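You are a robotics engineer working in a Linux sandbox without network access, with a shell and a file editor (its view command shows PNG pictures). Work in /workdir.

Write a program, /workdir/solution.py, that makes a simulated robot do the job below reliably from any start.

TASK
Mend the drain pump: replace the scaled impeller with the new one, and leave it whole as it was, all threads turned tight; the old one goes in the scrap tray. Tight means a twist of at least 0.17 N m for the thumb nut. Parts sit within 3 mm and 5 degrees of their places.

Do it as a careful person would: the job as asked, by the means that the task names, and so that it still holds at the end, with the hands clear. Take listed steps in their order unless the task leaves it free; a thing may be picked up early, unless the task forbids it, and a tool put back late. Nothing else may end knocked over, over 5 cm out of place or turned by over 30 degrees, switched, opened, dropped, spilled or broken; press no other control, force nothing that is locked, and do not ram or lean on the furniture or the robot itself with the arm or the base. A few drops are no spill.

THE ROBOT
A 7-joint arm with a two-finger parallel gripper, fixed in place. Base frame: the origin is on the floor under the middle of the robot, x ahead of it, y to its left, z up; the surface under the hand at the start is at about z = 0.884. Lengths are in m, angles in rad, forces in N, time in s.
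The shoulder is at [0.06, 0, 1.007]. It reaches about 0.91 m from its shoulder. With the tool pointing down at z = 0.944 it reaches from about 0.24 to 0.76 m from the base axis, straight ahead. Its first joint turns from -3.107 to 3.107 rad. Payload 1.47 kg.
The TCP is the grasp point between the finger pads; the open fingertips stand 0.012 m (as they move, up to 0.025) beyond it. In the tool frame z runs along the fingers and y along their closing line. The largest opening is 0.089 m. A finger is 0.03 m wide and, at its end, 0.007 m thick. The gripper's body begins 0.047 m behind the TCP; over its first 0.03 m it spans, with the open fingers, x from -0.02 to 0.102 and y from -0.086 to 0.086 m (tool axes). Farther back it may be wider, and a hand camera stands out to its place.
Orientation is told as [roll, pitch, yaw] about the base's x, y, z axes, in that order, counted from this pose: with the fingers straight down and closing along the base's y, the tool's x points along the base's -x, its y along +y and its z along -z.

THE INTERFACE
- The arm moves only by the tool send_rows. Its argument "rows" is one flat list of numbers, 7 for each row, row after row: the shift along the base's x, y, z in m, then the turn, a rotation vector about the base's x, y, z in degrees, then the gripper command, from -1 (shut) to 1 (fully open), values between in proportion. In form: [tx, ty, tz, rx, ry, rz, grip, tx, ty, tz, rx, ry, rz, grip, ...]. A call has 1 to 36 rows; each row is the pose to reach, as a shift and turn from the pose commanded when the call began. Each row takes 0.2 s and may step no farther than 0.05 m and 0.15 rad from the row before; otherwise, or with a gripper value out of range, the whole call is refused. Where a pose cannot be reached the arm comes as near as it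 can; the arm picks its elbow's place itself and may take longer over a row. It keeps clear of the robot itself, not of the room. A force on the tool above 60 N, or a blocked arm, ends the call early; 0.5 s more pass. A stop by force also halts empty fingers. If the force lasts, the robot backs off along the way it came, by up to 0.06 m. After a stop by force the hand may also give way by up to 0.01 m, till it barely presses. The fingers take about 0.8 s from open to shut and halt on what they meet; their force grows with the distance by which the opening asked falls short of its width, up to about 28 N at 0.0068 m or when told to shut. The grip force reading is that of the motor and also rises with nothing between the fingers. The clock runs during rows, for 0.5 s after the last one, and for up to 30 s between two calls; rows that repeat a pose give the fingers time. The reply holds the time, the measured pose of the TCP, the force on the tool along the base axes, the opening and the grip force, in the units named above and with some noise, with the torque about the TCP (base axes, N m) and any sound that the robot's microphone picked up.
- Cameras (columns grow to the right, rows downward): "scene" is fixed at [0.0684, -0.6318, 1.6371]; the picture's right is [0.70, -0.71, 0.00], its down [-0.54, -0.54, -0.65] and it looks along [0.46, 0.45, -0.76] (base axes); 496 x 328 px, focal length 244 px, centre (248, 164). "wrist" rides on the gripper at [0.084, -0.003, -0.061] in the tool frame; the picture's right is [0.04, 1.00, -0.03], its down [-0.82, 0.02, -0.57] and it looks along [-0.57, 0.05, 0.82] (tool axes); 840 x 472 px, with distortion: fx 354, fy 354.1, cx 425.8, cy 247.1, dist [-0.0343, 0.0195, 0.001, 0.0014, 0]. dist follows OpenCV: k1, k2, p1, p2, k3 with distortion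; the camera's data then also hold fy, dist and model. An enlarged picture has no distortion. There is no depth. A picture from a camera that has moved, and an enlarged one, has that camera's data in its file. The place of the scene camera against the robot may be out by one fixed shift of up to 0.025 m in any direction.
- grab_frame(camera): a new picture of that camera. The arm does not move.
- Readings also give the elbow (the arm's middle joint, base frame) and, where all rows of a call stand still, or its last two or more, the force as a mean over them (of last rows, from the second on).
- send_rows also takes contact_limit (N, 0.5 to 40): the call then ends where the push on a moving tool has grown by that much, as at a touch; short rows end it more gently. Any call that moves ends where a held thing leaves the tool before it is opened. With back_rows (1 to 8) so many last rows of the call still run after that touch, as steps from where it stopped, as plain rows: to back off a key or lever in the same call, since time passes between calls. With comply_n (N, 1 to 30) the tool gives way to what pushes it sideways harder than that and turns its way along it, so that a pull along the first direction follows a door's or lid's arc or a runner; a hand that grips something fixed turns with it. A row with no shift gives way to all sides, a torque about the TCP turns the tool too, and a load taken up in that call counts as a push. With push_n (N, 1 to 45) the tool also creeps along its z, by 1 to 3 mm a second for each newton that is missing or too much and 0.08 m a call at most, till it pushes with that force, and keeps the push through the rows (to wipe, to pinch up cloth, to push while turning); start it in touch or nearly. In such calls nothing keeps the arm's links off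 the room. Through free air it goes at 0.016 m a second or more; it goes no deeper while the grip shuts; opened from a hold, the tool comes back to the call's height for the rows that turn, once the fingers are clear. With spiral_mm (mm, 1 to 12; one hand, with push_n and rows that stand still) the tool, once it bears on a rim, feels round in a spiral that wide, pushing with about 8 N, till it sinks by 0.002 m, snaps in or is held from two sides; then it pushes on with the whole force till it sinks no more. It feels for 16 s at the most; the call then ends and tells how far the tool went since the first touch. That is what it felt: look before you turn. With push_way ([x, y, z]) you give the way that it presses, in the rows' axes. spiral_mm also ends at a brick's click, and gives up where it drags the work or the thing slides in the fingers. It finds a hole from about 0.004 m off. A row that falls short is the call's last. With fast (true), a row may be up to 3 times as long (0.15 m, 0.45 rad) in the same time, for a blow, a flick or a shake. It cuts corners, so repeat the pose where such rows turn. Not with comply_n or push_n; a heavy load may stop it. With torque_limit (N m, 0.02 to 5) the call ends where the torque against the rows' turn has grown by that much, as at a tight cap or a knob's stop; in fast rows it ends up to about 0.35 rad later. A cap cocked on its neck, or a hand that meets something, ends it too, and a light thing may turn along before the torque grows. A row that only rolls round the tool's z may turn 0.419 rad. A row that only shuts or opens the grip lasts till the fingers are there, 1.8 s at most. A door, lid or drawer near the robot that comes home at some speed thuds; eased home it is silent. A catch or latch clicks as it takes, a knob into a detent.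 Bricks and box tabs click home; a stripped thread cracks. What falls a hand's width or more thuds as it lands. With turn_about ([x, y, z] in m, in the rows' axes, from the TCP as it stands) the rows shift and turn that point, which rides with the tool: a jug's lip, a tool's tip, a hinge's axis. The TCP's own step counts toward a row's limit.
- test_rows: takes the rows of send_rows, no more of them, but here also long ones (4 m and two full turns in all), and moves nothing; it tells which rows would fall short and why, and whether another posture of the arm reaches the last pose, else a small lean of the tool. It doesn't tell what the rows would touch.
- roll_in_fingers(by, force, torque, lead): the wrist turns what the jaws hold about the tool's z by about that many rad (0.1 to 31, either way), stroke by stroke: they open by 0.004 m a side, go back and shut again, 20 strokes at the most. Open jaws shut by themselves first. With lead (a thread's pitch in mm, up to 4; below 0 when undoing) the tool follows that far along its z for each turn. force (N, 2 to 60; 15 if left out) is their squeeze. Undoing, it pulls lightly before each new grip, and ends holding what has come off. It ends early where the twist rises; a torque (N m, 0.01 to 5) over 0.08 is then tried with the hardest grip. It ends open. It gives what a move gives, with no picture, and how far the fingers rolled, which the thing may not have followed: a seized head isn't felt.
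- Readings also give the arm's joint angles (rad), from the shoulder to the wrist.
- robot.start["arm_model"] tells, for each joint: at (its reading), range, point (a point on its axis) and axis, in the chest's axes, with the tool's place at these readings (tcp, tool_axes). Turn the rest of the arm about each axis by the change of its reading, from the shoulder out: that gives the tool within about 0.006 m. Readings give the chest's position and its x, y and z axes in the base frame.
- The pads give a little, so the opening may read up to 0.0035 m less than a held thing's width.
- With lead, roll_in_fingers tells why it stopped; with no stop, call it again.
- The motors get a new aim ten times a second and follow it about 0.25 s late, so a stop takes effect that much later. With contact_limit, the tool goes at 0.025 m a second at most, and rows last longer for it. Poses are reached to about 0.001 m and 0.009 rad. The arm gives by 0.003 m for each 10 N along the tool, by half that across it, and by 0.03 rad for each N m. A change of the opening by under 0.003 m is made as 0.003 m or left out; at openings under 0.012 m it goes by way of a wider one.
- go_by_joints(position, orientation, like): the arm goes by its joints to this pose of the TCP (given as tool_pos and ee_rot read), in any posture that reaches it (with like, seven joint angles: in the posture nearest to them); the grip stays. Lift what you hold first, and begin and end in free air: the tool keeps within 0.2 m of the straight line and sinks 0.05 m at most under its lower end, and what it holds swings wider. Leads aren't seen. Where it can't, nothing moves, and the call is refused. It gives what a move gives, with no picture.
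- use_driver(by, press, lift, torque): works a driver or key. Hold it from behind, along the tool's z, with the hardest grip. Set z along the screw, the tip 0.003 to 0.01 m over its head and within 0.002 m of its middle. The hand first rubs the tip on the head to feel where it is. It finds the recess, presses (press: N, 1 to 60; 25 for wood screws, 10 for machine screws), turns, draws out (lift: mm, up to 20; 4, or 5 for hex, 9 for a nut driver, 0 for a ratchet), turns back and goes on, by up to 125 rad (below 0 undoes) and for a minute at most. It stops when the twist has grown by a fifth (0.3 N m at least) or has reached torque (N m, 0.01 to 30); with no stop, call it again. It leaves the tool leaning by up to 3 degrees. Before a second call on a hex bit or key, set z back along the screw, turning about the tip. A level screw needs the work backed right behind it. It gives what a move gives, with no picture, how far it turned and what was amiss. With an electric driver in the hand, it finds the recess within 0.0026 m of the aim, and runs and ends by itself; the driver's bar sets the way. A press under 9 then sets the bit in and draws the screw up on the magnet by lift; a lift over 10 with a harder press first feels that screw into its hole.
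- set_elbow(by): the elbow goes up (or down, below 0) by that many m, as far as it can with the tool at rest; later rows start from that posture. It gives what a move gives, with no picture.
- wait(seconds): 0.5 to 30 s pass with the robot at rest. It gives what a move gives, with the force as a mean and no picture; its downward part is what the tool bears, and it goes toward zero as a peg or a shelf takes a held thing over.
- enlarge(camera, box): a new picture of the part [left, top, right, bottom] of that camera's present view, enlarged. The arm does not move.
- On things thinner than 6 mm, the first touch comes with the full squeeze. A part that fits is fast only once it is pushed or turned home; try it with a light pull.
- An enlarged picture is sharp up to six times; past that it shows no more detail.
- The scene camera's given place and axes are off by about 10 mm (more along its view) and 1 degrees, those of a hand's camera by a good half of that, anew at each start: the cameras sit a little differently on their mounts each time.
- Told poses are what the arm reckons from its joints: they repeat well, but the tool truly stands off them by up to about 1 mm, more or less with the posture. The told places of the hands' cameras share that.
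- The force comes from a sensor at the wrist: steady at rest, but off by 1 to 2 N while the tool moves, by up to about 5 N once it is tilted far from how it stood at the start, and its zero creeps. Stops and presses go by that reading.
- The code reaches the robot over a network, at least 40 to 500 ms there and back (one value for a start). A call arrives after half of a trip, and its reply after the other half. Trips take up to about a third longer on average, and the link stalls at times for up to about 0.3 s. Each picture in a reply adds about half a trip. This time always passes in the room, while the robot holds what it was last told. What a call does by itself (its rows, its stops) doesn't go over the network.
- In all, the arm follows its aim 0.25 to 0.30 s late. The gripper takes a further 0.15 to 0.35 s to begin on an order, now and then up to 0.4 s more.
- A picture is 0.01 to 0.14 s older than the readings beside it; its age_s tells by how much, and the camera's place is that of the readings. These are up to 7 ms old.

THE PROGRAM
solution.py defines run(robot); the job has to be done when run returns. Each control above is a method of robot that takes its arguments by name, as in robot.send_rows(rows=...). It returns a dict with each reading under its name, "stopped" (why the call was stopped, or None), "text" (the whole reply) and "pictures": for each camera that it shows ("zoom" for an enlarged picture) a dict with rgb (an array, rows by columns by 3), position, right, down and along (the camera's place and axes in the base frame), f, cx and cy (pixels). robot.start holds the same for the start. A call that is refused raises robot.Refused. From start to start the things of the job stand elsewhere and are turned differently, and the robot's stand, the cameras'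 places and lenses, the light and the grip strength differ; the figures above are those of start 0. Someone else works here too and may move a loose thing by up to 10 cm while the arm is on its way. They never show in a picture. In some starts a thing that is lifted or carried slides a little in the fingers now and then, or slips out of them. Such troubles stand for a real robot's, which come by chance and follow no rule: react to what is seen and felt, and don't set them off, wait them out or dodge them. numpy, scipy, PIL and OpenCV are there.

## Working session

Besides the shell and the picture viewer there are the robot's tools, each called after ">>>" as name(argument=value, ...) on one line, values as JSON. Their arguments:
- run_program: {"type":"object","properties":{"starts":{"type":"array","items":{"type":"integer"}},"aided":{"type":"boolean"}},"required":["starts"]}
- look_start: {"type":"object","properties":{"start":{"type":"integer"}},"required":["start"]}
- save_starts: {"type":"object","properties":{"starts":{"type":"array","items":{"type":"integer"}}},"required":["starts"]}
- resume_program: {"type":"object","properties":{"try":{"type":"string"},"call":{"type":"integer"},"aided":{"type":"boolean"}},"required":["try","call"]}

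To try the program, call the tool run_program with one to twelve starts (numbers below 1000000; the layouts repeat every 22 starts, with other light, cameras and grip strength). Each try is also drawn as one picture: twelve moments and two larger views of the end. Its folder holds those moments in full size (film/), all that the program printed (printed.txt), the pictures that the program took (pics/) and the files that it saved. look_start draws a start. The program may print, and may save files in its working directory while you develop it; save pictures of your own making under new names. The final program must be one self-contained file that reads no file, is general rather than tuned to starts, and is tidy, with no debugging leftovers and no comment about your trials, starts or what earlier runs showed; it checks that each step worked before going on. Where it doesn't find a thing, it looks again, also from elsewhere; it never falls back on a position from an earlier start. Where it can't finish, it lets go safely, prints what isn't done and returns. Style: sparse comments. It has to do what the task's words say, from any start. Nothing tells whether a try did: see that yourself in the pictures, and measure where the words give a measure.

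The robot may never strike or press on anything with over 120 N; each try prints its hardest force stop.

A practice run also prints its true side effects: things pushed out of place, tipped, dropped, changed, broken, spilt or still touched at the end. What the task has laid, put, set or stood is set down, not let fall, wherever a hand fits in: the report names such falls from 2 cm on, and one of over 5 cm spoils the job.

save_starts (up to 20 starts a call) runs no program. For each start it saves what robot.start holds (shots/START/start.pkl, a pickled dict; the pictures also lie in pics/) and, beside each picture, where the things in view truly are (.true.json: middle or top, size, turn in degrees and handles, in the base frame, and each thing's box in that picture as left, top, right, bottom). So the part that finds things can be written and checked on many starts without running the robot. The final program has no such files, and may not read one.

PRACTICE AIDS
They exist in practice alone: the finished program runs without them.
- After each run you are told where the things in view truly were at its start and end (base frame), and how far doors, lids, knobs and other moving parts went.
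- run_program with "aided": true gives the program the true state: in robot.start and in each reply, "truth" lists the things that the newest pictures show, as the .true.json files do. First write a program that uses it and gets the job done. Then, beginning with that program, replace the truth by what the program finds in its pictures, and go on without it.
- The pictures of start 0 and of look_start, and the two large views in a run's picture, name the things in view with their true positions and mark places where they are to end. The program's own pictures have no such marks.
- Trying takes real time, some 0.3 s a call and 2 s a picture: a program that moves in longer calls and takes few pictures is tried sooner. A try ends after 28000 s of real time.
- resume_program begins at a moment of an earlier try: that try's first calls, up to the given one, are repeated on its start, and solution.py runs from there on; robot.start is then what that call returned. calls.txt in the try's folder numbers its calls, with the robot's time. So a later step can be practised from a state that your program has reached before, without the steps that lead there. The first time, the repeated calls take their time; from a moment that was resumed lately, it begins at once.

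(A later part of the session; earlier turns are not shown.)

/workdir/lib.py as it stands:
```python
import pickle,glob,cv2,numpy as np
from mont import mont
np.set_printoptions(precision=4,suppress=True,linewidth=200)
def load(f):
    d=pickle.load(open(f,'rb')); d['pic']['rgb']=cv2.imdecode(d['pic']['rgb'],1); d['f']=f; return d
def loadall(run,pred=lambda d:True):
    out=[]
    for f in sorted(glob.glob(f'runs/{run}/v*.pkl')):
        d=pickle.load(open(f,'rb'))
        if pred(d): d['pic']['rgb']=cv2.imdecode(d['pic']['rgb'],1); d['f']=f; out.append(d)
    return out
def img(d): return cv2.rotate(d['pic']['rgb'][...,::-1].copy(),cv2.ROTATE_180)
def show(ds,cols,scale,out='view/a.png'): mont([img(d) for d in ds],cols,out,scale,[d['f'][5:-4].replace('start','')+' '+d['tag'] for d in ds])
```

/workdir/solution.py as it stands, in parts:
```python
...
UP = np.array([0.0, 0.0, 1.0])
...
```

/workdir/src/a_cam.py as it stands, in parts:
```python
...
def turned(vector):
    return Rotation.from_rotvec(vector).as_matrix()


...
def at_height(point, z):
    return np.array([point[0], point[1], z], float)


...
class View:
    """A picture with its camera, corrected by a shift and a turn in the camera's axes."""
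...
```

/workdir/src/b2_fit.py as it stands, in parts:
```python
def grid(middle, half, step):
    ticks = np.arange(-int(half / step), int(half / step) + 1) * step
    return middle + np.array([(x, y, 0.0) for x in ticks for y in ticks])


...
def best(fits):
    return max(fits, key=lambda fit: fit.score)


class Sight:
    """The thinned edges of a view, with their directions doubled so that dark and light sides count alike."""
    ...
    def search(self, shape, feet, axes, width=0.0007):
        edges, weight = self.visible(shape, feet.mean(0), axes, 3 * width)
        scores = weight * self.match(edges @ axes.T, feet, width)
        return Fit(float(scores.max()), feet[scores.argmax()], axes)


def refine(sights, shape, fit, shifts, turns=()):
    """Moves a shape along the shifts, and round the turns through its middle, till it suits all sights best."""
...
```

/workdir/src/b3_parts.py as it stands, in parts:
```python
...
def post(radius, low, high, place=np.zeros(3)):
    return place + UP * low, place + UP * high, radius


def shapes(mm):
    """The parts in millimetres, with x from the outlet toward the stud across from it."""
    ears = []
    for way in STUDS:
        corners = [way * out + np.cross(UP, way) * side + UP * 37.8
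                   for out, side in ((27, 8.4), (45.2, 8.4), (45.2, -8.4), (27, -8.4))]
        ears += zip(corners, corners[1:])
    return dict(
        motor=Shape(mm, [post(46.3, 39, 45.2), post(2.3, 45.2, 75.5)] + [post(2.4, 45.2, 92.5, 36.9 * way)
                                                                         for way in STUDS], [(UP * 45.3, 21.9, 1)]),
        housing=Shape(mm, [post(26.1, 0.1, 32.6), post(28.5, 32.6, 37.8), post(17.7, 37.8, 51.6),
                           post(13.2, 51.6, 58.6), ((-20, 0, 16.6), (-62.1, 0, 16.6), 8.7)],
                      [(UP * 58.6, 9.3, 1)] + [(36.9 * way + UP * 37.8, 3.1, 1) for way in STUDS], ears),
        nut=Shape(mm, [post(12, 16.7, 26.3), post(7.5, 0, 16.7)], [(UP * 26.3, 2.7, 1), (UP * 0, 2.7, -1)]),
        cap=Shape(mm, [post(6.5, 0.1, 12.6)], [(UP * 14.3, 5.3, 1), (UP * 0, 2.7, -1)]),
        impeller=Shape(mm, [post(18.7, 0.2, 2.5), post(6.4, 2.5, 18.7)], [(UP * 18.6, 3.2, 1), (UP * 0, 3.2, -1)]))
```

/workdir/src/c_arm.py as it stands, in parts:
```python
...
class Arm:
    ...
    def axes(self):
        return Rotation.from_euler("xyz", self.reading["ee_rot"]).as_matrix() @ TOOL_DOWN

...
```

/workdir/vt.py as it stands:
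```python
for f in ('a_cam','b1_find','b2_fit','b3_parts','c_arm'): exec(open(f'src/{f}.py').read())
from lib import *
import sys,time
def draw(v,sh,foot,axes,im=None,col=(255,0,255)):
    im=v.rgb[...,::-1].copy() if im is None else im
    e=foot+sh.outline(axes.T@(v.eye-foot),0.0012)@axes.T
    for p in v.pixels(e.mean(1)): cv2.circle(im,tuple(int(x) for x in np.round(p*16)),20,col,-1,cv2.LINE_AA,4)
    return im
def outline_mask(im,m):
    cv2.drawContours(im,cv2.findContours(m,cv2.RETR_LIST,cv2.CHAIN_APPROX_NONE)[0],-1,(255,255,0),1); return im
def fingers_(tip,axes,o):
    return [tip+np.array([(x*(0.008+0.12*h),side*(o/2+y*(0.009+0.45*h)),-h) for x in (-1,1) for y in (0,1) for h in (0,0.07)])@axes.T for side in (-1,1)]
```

View /workdir/view/a.png

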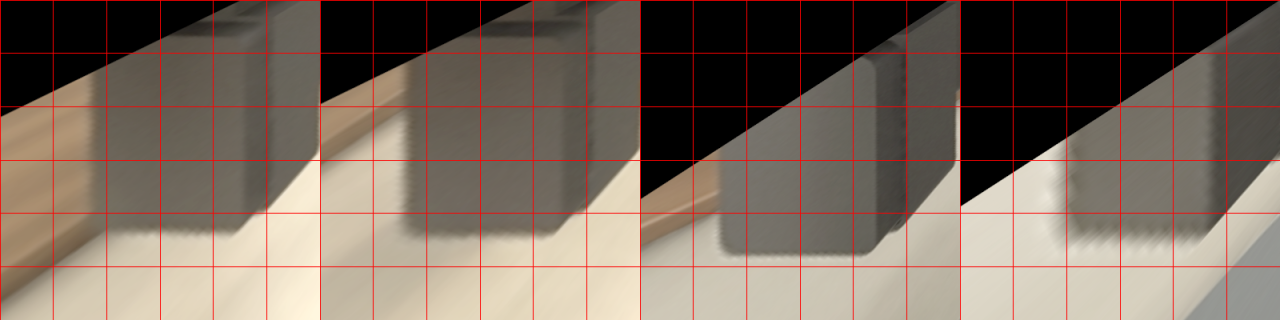

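```bash
cd /workdir && python - <<'E'
s=open('vt.py').read()
s=s[:s.index('def fingers_')]+'''def fingers_(tip,axes,o):
    return [tip+np.array([(x,side*(o/2+y*(0.007+0.3*h)),-h-1.57*o*o) for x in (-.015,.015) for y in (0,1) for h in (0,0.06)])@axes.T for side in (-1,1)]
'''
open('vt.py','w').write(s)
E
cat > t_v.py <<'E'
from vt import *
np.set_printoptions(precision=1)
for st in (9,17,20,10):
  R={}
  for d in loadall(f'009_start{st}',lambda d:d['info'] and 'dist' not in d['pic'] and d['tag'].startswith(('held','picked','over ','low'))):
    i=d['info'];s=i['s'];S=shapes(s/1000);tag=d['tag']
    v=View(d['pic'],d['corr']);cov=fingers_(d['tip'],d['axes'],d['opening'])
    k,h={'new':('impeller',.0135),'old':('impeller',.0135),'cap':('cap',.0025),'unit':('housing',.0523),'nut':('nut',.018)}[tag.split()[1]]
    f=d['tip']-UP*h*s;A=turned(UP*i['py']);E=Sight(v,f,cov)
    F=best(E.search(S[k],grid(f,0.004,0.001),turned(UP*a)) for a in (np.arange(0,6.28,.05) if k=='housing' else [0]))
    F=refine([E],S[k],F,np.eye(3),[UP]*(k=='housing'))
    R.setdefault(tag.split()[1],[]).append('%s %.2f %s'%(tag[0],F.score,d['axes'].T@(F.foot-f)*1e3))
  for k,x in R.items(): print(st,k,' | '.join(x))
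E
python t_v.py
```

```text
9 nut h 0.61 [ 0.4 -0.5  1.3] | l 0.63 [0.9 0.5 0.4] | h 0.55 [ 0.4  0.  -0.5] | l 0.61 [ 0.5  0.3 -0.6] | h 0.58 [ 1.  -0.  -1.4] | l 0.57 [ 1.  -0.1 -0.7] | p 0.61 [ 0.9 -0.2  0.2] | o 0.62 [0.8 0.1 0.5] | p 0.61 [ 0.2  0.3 -0.3] | o 0.56 [ 0.5 -0.4 -0.4]
9 unit h 0.51 [0.3 0.6 0.2] | l 0.39 [ 1.4  0.6 -0.7] | p 0.40 [ 1.2  0.3 -1.5] | o 0.46 [ 1.   0.1 -1. ]
9 cap h 0.63 [-1.9  0.5  0.3] | l 0.65 [-1.1  0.  -0.3] | p 0.78 [-0.5 -0.1 -0.9] | o 0.65 [-1.1  0.7 -0.5]
9 old h 0.57 [-0.5  0.7 -0.2] | l 0.68 [-0.7 -0.1  0.3]
9 new p 0.78 [-1.1 -0.   0.3] | o 0.65 [-1.   0.6 -0.2]
17 nut h 0.58 [0.8 0.5 1.6] | l 0.59 [ 0.7 -0.1  2.8] | h 0.62 [0.8 0.2 1.2] | l 0.62 [ 0.7 -0.   0.8] | h 0.57 [0.4 0.  1.1] | l 0.60 [0.2 0.1 0.7] | p 0.61 [1.2 0.3 1.6] | o 0.58 [1.1 0.3 2. ] | p 0.63 [ 0.6 -0.   1.1] | o 0.62 [0.7 0.4 1. ] | p 0.62 [0.6 0.2 0.8] | o 0.59 [0.7 0.3 1.1]
17 unit h 0.49 [0.3 0.3 0.5] | l 0.40 [-0.7 -0.2  1.1] | p 0.40 [-0.8  0.2  0.5] | o 0.41 [-0.7  0.3 -0.8]
17 cap h 0.59 [-1.2  0.1  0.7] | l 0.73 [-0.5  0.   0.1] | p 0.73 [-0.3  0.1 -0.7] | o 0.56 [-1.5 -0.2  0.5]
17 old h 0.59 [-0.   0.1  0.4] | l 0.67 [-0.2  0.2  0.7]
17 new p 0.82 [-0.7  0.1  0.6] | o 0.68 [-0.7  0.1 -0.1]
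20 nut h 0.54 [ 1.4 -0.   1.2] | l 0.54 [ 0.9 -0.3  1.7] | h 0.55 [ 0.6 -0.1 -0.2] | l 0.55 [0.5 0.  0.2] | h 0.56 [ 0.9  0.1 -1. ] | l 0.51 [ 0.5  0.3 -0.2] | p 0.59 [ 1.2 -0.2  1.3] | o 0.56 [1.9 0.2 1.1] | p 0.59 [-0.2 -0.1 -0. ] | o 0.56 [-0.1 -0.2  0.1] | p 0.58 [ 1.4  0.2 -0.2] | o 0.52 [ 1.5  0.6 -0.2]
20 unit h 0.48 [-0.5  0.1  1.1] | l 0.39 [0.6 0.1 0.2] | p 0.37 [ 0.9  0.1 -0.2] | o 0.41 [ 0.4 -0.2 -0.1]
20 cap h 0.64 [-1.7  0.   0.6] | l 0.72 [-1.2  0.1  0.2] | p 0.64 [-0.7  0.1 -0.6] | o 0.68 [-1.6  0.1 -0.2]
20 old h 0.57 [-1.   0.4  0.1] | l 0.66 [-0.5  0.3 -0.4]
20 new p 0.78 [-0.8 -0.3 -0.5] | o 0.65 [-1.1  0.  -0.5]
10 nut h 0.55 [ 1.2 -0.4  1.9] | l 0.58 [ 1.2 -0.1  1.4] | h 0.56 [0.2 0.1 0.2] | l 0.53 [-0.3 -0.2  0.2] | h 0.56 [ 0.3 -0.4  2.1] | l 0.61 [ 0.2 -0.2  1.7]
10 unit h 0.49 [ 0.1 -0.2  0.7] | l 0.38 [1.4 0.2 0.2]
10 cap h 0.66 [-0.  -0.2  0.4] | l 0.43 [-13.1   0.5   6. ]
```

```bash
cd /workdir && python - <<'E'
s=open('src/b3_parts.py').read()
s=s.replace("[post(12, 16.7, 26.3), post(7.5, 0, 16.7)], [(UP * 26.3, 2.7, 1)","[post(12.1, 16.8, 26.5), post(7.55, 0, 16.8)], [(UP * 26.5, 2.7, 1)")
s=s.replace("[post(6.5, 0.1, 12.6)], [(UP * 14.3, 5.3, 1)","[post(6.4, 0.1, 12.5)], [(UP * 14.1, 5.25, 1)")
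s=s.replace("[post(18.7, 0.2, 2.5), post(6.4, 2.5, 18.7)], [(UP * 18.6, 3.2, 1)","[post(18.6, 0.2, 2.5), post(6.35, 2.5, 18.6)], [(UP * 18.3, 3.2, 1)")
open('src/b3_parts.py','w').write(s)
s=open('t_v.py').read()
s=s.replace("  R={}\n","  R={};D=loadall(f'009_start{st}',lambda d:d['tag'].startswith(('before','parked','with')));V=[View(d['pic']) for d in D]\n  M=np.array([v.axes.T@(d['tip']-v.eye) for d,v in zip(D,V)]);Q=Rotation.from_matrix([v.axes.T@d['axes'] for d,v in zip(D,V)]);print('mount sd mm',*(M.std(0)*1e3).round(2),(Q*Q.mean().inv()).magnitude().mean().round(4));M=M.mean(0);Q=Q.mean().as_matrix()\n")
s=s.replace("    v=View(d['pic'],d['corr']);","    v=View(d['pic']);d['tip']=v.eye+v.axes@M;d['axes']=v.axes@Q\n    v=View(d['pic'],d['corr']);").replace("(9,17,20,10)","(9,17,20)")
open('t_v.py','w').write(s)
E
python t_v.py | grep -v " old \| new "
```

```text
mount sd mm 0.17 0.23 0.19 0.0013
9 nut h 0.60 [-0.1  0.2  1.6] | l 0.63 [0.1 0.2 1.4] | h 0.56 [-0.4  0.1  0.1] | l 0.62 [-0.4  0.2  0. ] | h 0.59 [0.3 0.2 0.2] | l 0.57 [0.4 0.1 0.1] | p 0.62 [0.2 0.2 1.3] | o 0.62 [0.3 0.2 1.2] | p 0.61 [-0.5  0.2  0.5] | o 0.56 [-0.3  0.   0.4]
9 unit h 0.47 [ 0.3  0.3 -0.2] | l 0.39 [ 1.3  0.5 -0.3] | p 0.40 [ 1.2  0.3 -1. ] | o 0.46 [ 1.3  0.  -1.1]
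9 cap h 0.63 [-0.1  0.2 -1.3] | l 0.65 [-0.1  0.3 -1.2] | p 0.75 [ 0.5  0.2 -1.7] | o 0.66 [ 0.3  0.2 -1.7]
mount sd mm 0.08 0.18 0.12 0.001
17 nut h 0.59 [0.1 0.  2.1] | l 0.59 [0.1 0.1 3.6] | h 0.61 [0.2 0.1 2. ] | l 0.61 [0.2 0.  2. ] | h 0.58 [-0.3  0.1  1.9] | l 0.59 [-0.2  0.1  1.9] | p 0.61 [0.6 0.2 2.6] | o 0.58 [0.5 0.1 2.8] | p 0.62 [-0.3  0.1  1.9] | o 0.63 [-0.1  0.   1.7] | p 0.64 [-0.2  0.1  2. ] | o 0.58 [-0.   0.1  1.8]
17 unit h 0.50 [-0.   0.1  0.6] | l 0.40 [-0.6  0.1  1. ] | p 0.41 [-0.8  0.1  0.2] | o 0.41 [-0.8  0.3 -0.3]
17 cap h 0.57 [ 0.   0.1 -0.6] | l 0.72 [ 0.7  0.1 -1.2] | p 0.72 [ 0.9  0.2 -1.9] | o 0.57 [-0.2  0.1 -0.9]
mount sd mm 0.13 0.15 0.29 0.001
20 nut h 0.55 [ 0.7 -0.   1.8] | l 0.54 [ 0.3 -0.1  2.1] | h 0.56 [-0.1  0.   0.6] | l 0.55 [-0.3  0.   0.7] | h 0.56 [0.2 0.  0.2] | l 0.50 [-0.1 -0.1  0.5] | p 0.59 [ 0.8 -0.1  1.9] | o 0.56 [ 0.8 -0.   1.9] | p 0.59 [-0.8 -0.1  0.9] | o 0.57 [-0.3 -0.   0.6] | p 0.58 [ 0.9 -0.   0.3] | o 0.52 [0.4 0.1 0.7]
20 unit h 0.48 [-0.6 -0.1  0.9] | l 0.39 [0.9 0.2 0.1] | p 0.37 [ 0.9  0.2 -0.5] | o 0.41 [ 0.6  0.1 -0.2]
20 cap h 0.65 [-0.1  0.1 -1.2] | l 0.72 [-0.   0.1 -1.3] | p 0.65 [ 0.5 -0.  -1.9] | o 0.68 [-0.2 -0.  -1.3]
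```

```bash
cd /workdir && for s in 0 1 17 3; do echo S$s; grep "RES" runs/010_start$s/log.txt | grep "deep\|shallow\|RES nut" | sed 's/RES //; s/, / /g; s/\.0//g' | cut -c1-90; done; cat > t_v.py <<'E'
from vt import *
np.set_printoptions(precision=1)
for tag,k,h in (('with cap','cap',68),('with old','impeller',49),('with unit','housing',45.2),('with old','motor',0),('done','nut',83.2)):
  out=[]
  for st in (9,17,20,10):
    D=loadall(f'009_start{st}',lambda d:d['tag']==tag)
    if len(D)<2: continue
    i=D[0]['info'];s=i['s'];S=shapes(s/1000);A=turned(UP*i['py']);f=at_height(i['c'],i['z0']+h*s/1e3)+A[:,0]*0.0369*s*(k=='nut')
    E=[Sight(View(d['pic'],d['corr']),f,fingers_(d['tip'],d['axes'],d['opening'])) for d in D]
    F=refine(E,S[k],E[1].search(S[k],grid(f,0.004,0.001),A),np.eye(3),[UP]*(k in('housing','motor')))
    out.append('%.2f %s'%(F.score,(F.foot-f)*1e3))
  print(k,*out,sep=' | ')
E
python t_v.py
```

```text
S0
nut -127 0
deep [7 16 24 22 27 13 30 30] (-175 -148) (0245 28.1)
deep [10 26 21 22 26 25 10 23] (135 163) (024 27.9)
deep [14 24 12 16 16 24 23 12] (84 114) (0231 27.8)
deep [30 14 22 20 23 25 17 16] (36 67) (0228 28.7)
deep [26 27 32 22 18 25 30 18] (-8 25) (0228 27.5)
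deep [19 32 21 16 22 13 21 19] (-53 -19) (0228 28.1)
deep [24 7 22 8 9 13 15 14] (-98 -65) (0228 27.7)
deep [15 17 16 21 18 22 13 15] (-144 -109) (0228 27.3)
shallow [14 17 22 10 10] (-170 -135) (0228 28.4)
deep [21] (-176 -141) (0245 27.6)
nut -138 0.1
deep [1 0 1 0 0 1 1 1] (-129 -129) (0 21.6)
deep [3 0 1 1 0 1 0 1] (-129 -129) (0 20.9)
shallow [16 0 2 2 2] (-126 -126) (0 20.5)
deep [0] (-126 -127) (0 23)
S1
nut -160 0
deep [9 12 6 -4 15 22 23 20] (170 -165) (0227 28.2)
deep [15 7 12 20 22 17 18 12] (125 151) (0227 27.7)
deep [13 23 6 8 -4 11 10 9] (80 107) (0227 27.8)
deep [17 5 19 5 18 26 21 8] (35 63) (0227 28.5)
deep [17 17 18 15 24 -1 26 18] (-10 19) (0227 27.7)
deep [12 21 10 24 27 21 21 24] (-55 -25) (0227 27.7)
deep [21 16 12 25 12 14 18 32] (-97 -61) (0232 28)
deep [38 37 19 24 18 6 3 -8] (-104 -61) (0227 28.2)
shallow [0 0 0 -1 0] (-103 -61) (0 22.6)
deep [0] (-103 -61) (0 22.8)
nut 91 0.11
deep [0 -1 0 0 0 0 0 -1] (91 -49) (0 22.5)
shallow [0 0 0 0 1] (91 -49) (0 22.6)
deep [0] (91 -49) (0 22.2)
S17
nut -8 0
deep [2 0 2 2 2 1 2 2] (-59 -115) (0248 27.9)
deep [3 1 2 3 1 2 0 2] (-109 -115) (0248 28.4)
deep [4 5 5 7 9 11 14 14] (-159 -115) (0248 27.9)
deep [15 16 27 9 18 15 12 2] (178 -115) (0236 27.6)
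deep [2 24 27 26 33 25 25 23] (155 -115) (0248 28.1)
deep [27 22 19 14 3 25 34 26] (147 -115) (024 27.9)
deep [29 32 21 19 9 2 13 34] (143 -115) (0236 27.8)
deep [41 32 38 26 19 14 6 20] (138 -115) (0232 27.9)
shallow [23 43 32 29 24] (134 -115) (0248 27.7)
deep [1] (134 -115) (0236 28.3)
nut -49 0.68
deep [-1 2 2 2 2 1 2 1] (-100 -115) (0232 27.9)
deep [1 1 1 3 1 3 2 1] (-149 -115) (0232 28)
deep [1 1 4 2 6 2 4 4] (160 -115) (024 27.4)
deep [2 5 4 5 4 5 4 5] (110 -115) (0244 28.1)
deep [1 5 7 5 8 5 4 6] (60 -115) (0248 28)
deep [6 4 7 5 6 7 8 10] (9 -115) (0248 27.8)
deep [8 8 12 7 10 10 10 13] (-41 -115) (0248 27.5)
deep [11 10 8 7 16 29 22 25] (-91 -115) (0244 27.7)
shallow [27 19 24 17 15] (-100 -115) (0248 27.6)
deep [37] (-102 -115) (0232 27.4)
S3
nut -53 0
deep [13 9 2 3 15 19 24 29] (-84 -53) (0224 28.3)
deep [27 17 19 1 15 19 12 24] (-128 -92) (0228 28)
deep [38 32 26 20 14 6 -4 23] (-129 -92) (0224 27.1)
shallow [30 34 28 21 12] (-130 -92) (0241 27.9)
deep [22] (-130 -92) (0224 27.7)
nut -91 0.12
deep [0 0 1 1 0 0 0 1] (-91 -91) (0 22.8)
shallow [1 1 1 1 1] (-91 -91) (0 22.8)
deep [1] (-91 -91) (0 23)
cap | 0.63 [-0.3  0.5  0.9] | 0.63 [ 0.2 -0.   0.6] | 0.63 [0.6 0.7 0.6] | 0.60 [0.2 0.1 0.5]
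impeller | 0.44 [-0.1  0.4  0.5] | 0.49 [-0.  -0.3  0.6] | 0.48 [0.4 0.2 1.4] | 0.00 [-1.  -6.8  5.6]
housing | 0.50 [-0.4  0.4 -0. ] | 0.47 [ 0.2 -0.  -0.4] | 0.47 [ 0.4  1.  -0.4] | 0.47 [ 0.1  0.2 -0.5]
motor | 0.49 [-0.2  0.6 -0.2] | 0.52 [ 0.2 -0.  -0.3] | 0.50 [0.4 0.8 0.5] | 0.00 [-4.8 -7.   5.8]
nut | 0.61 [-0.1  0.4 -0.2] | 0.56 [0.6 1.2 0.7]
```

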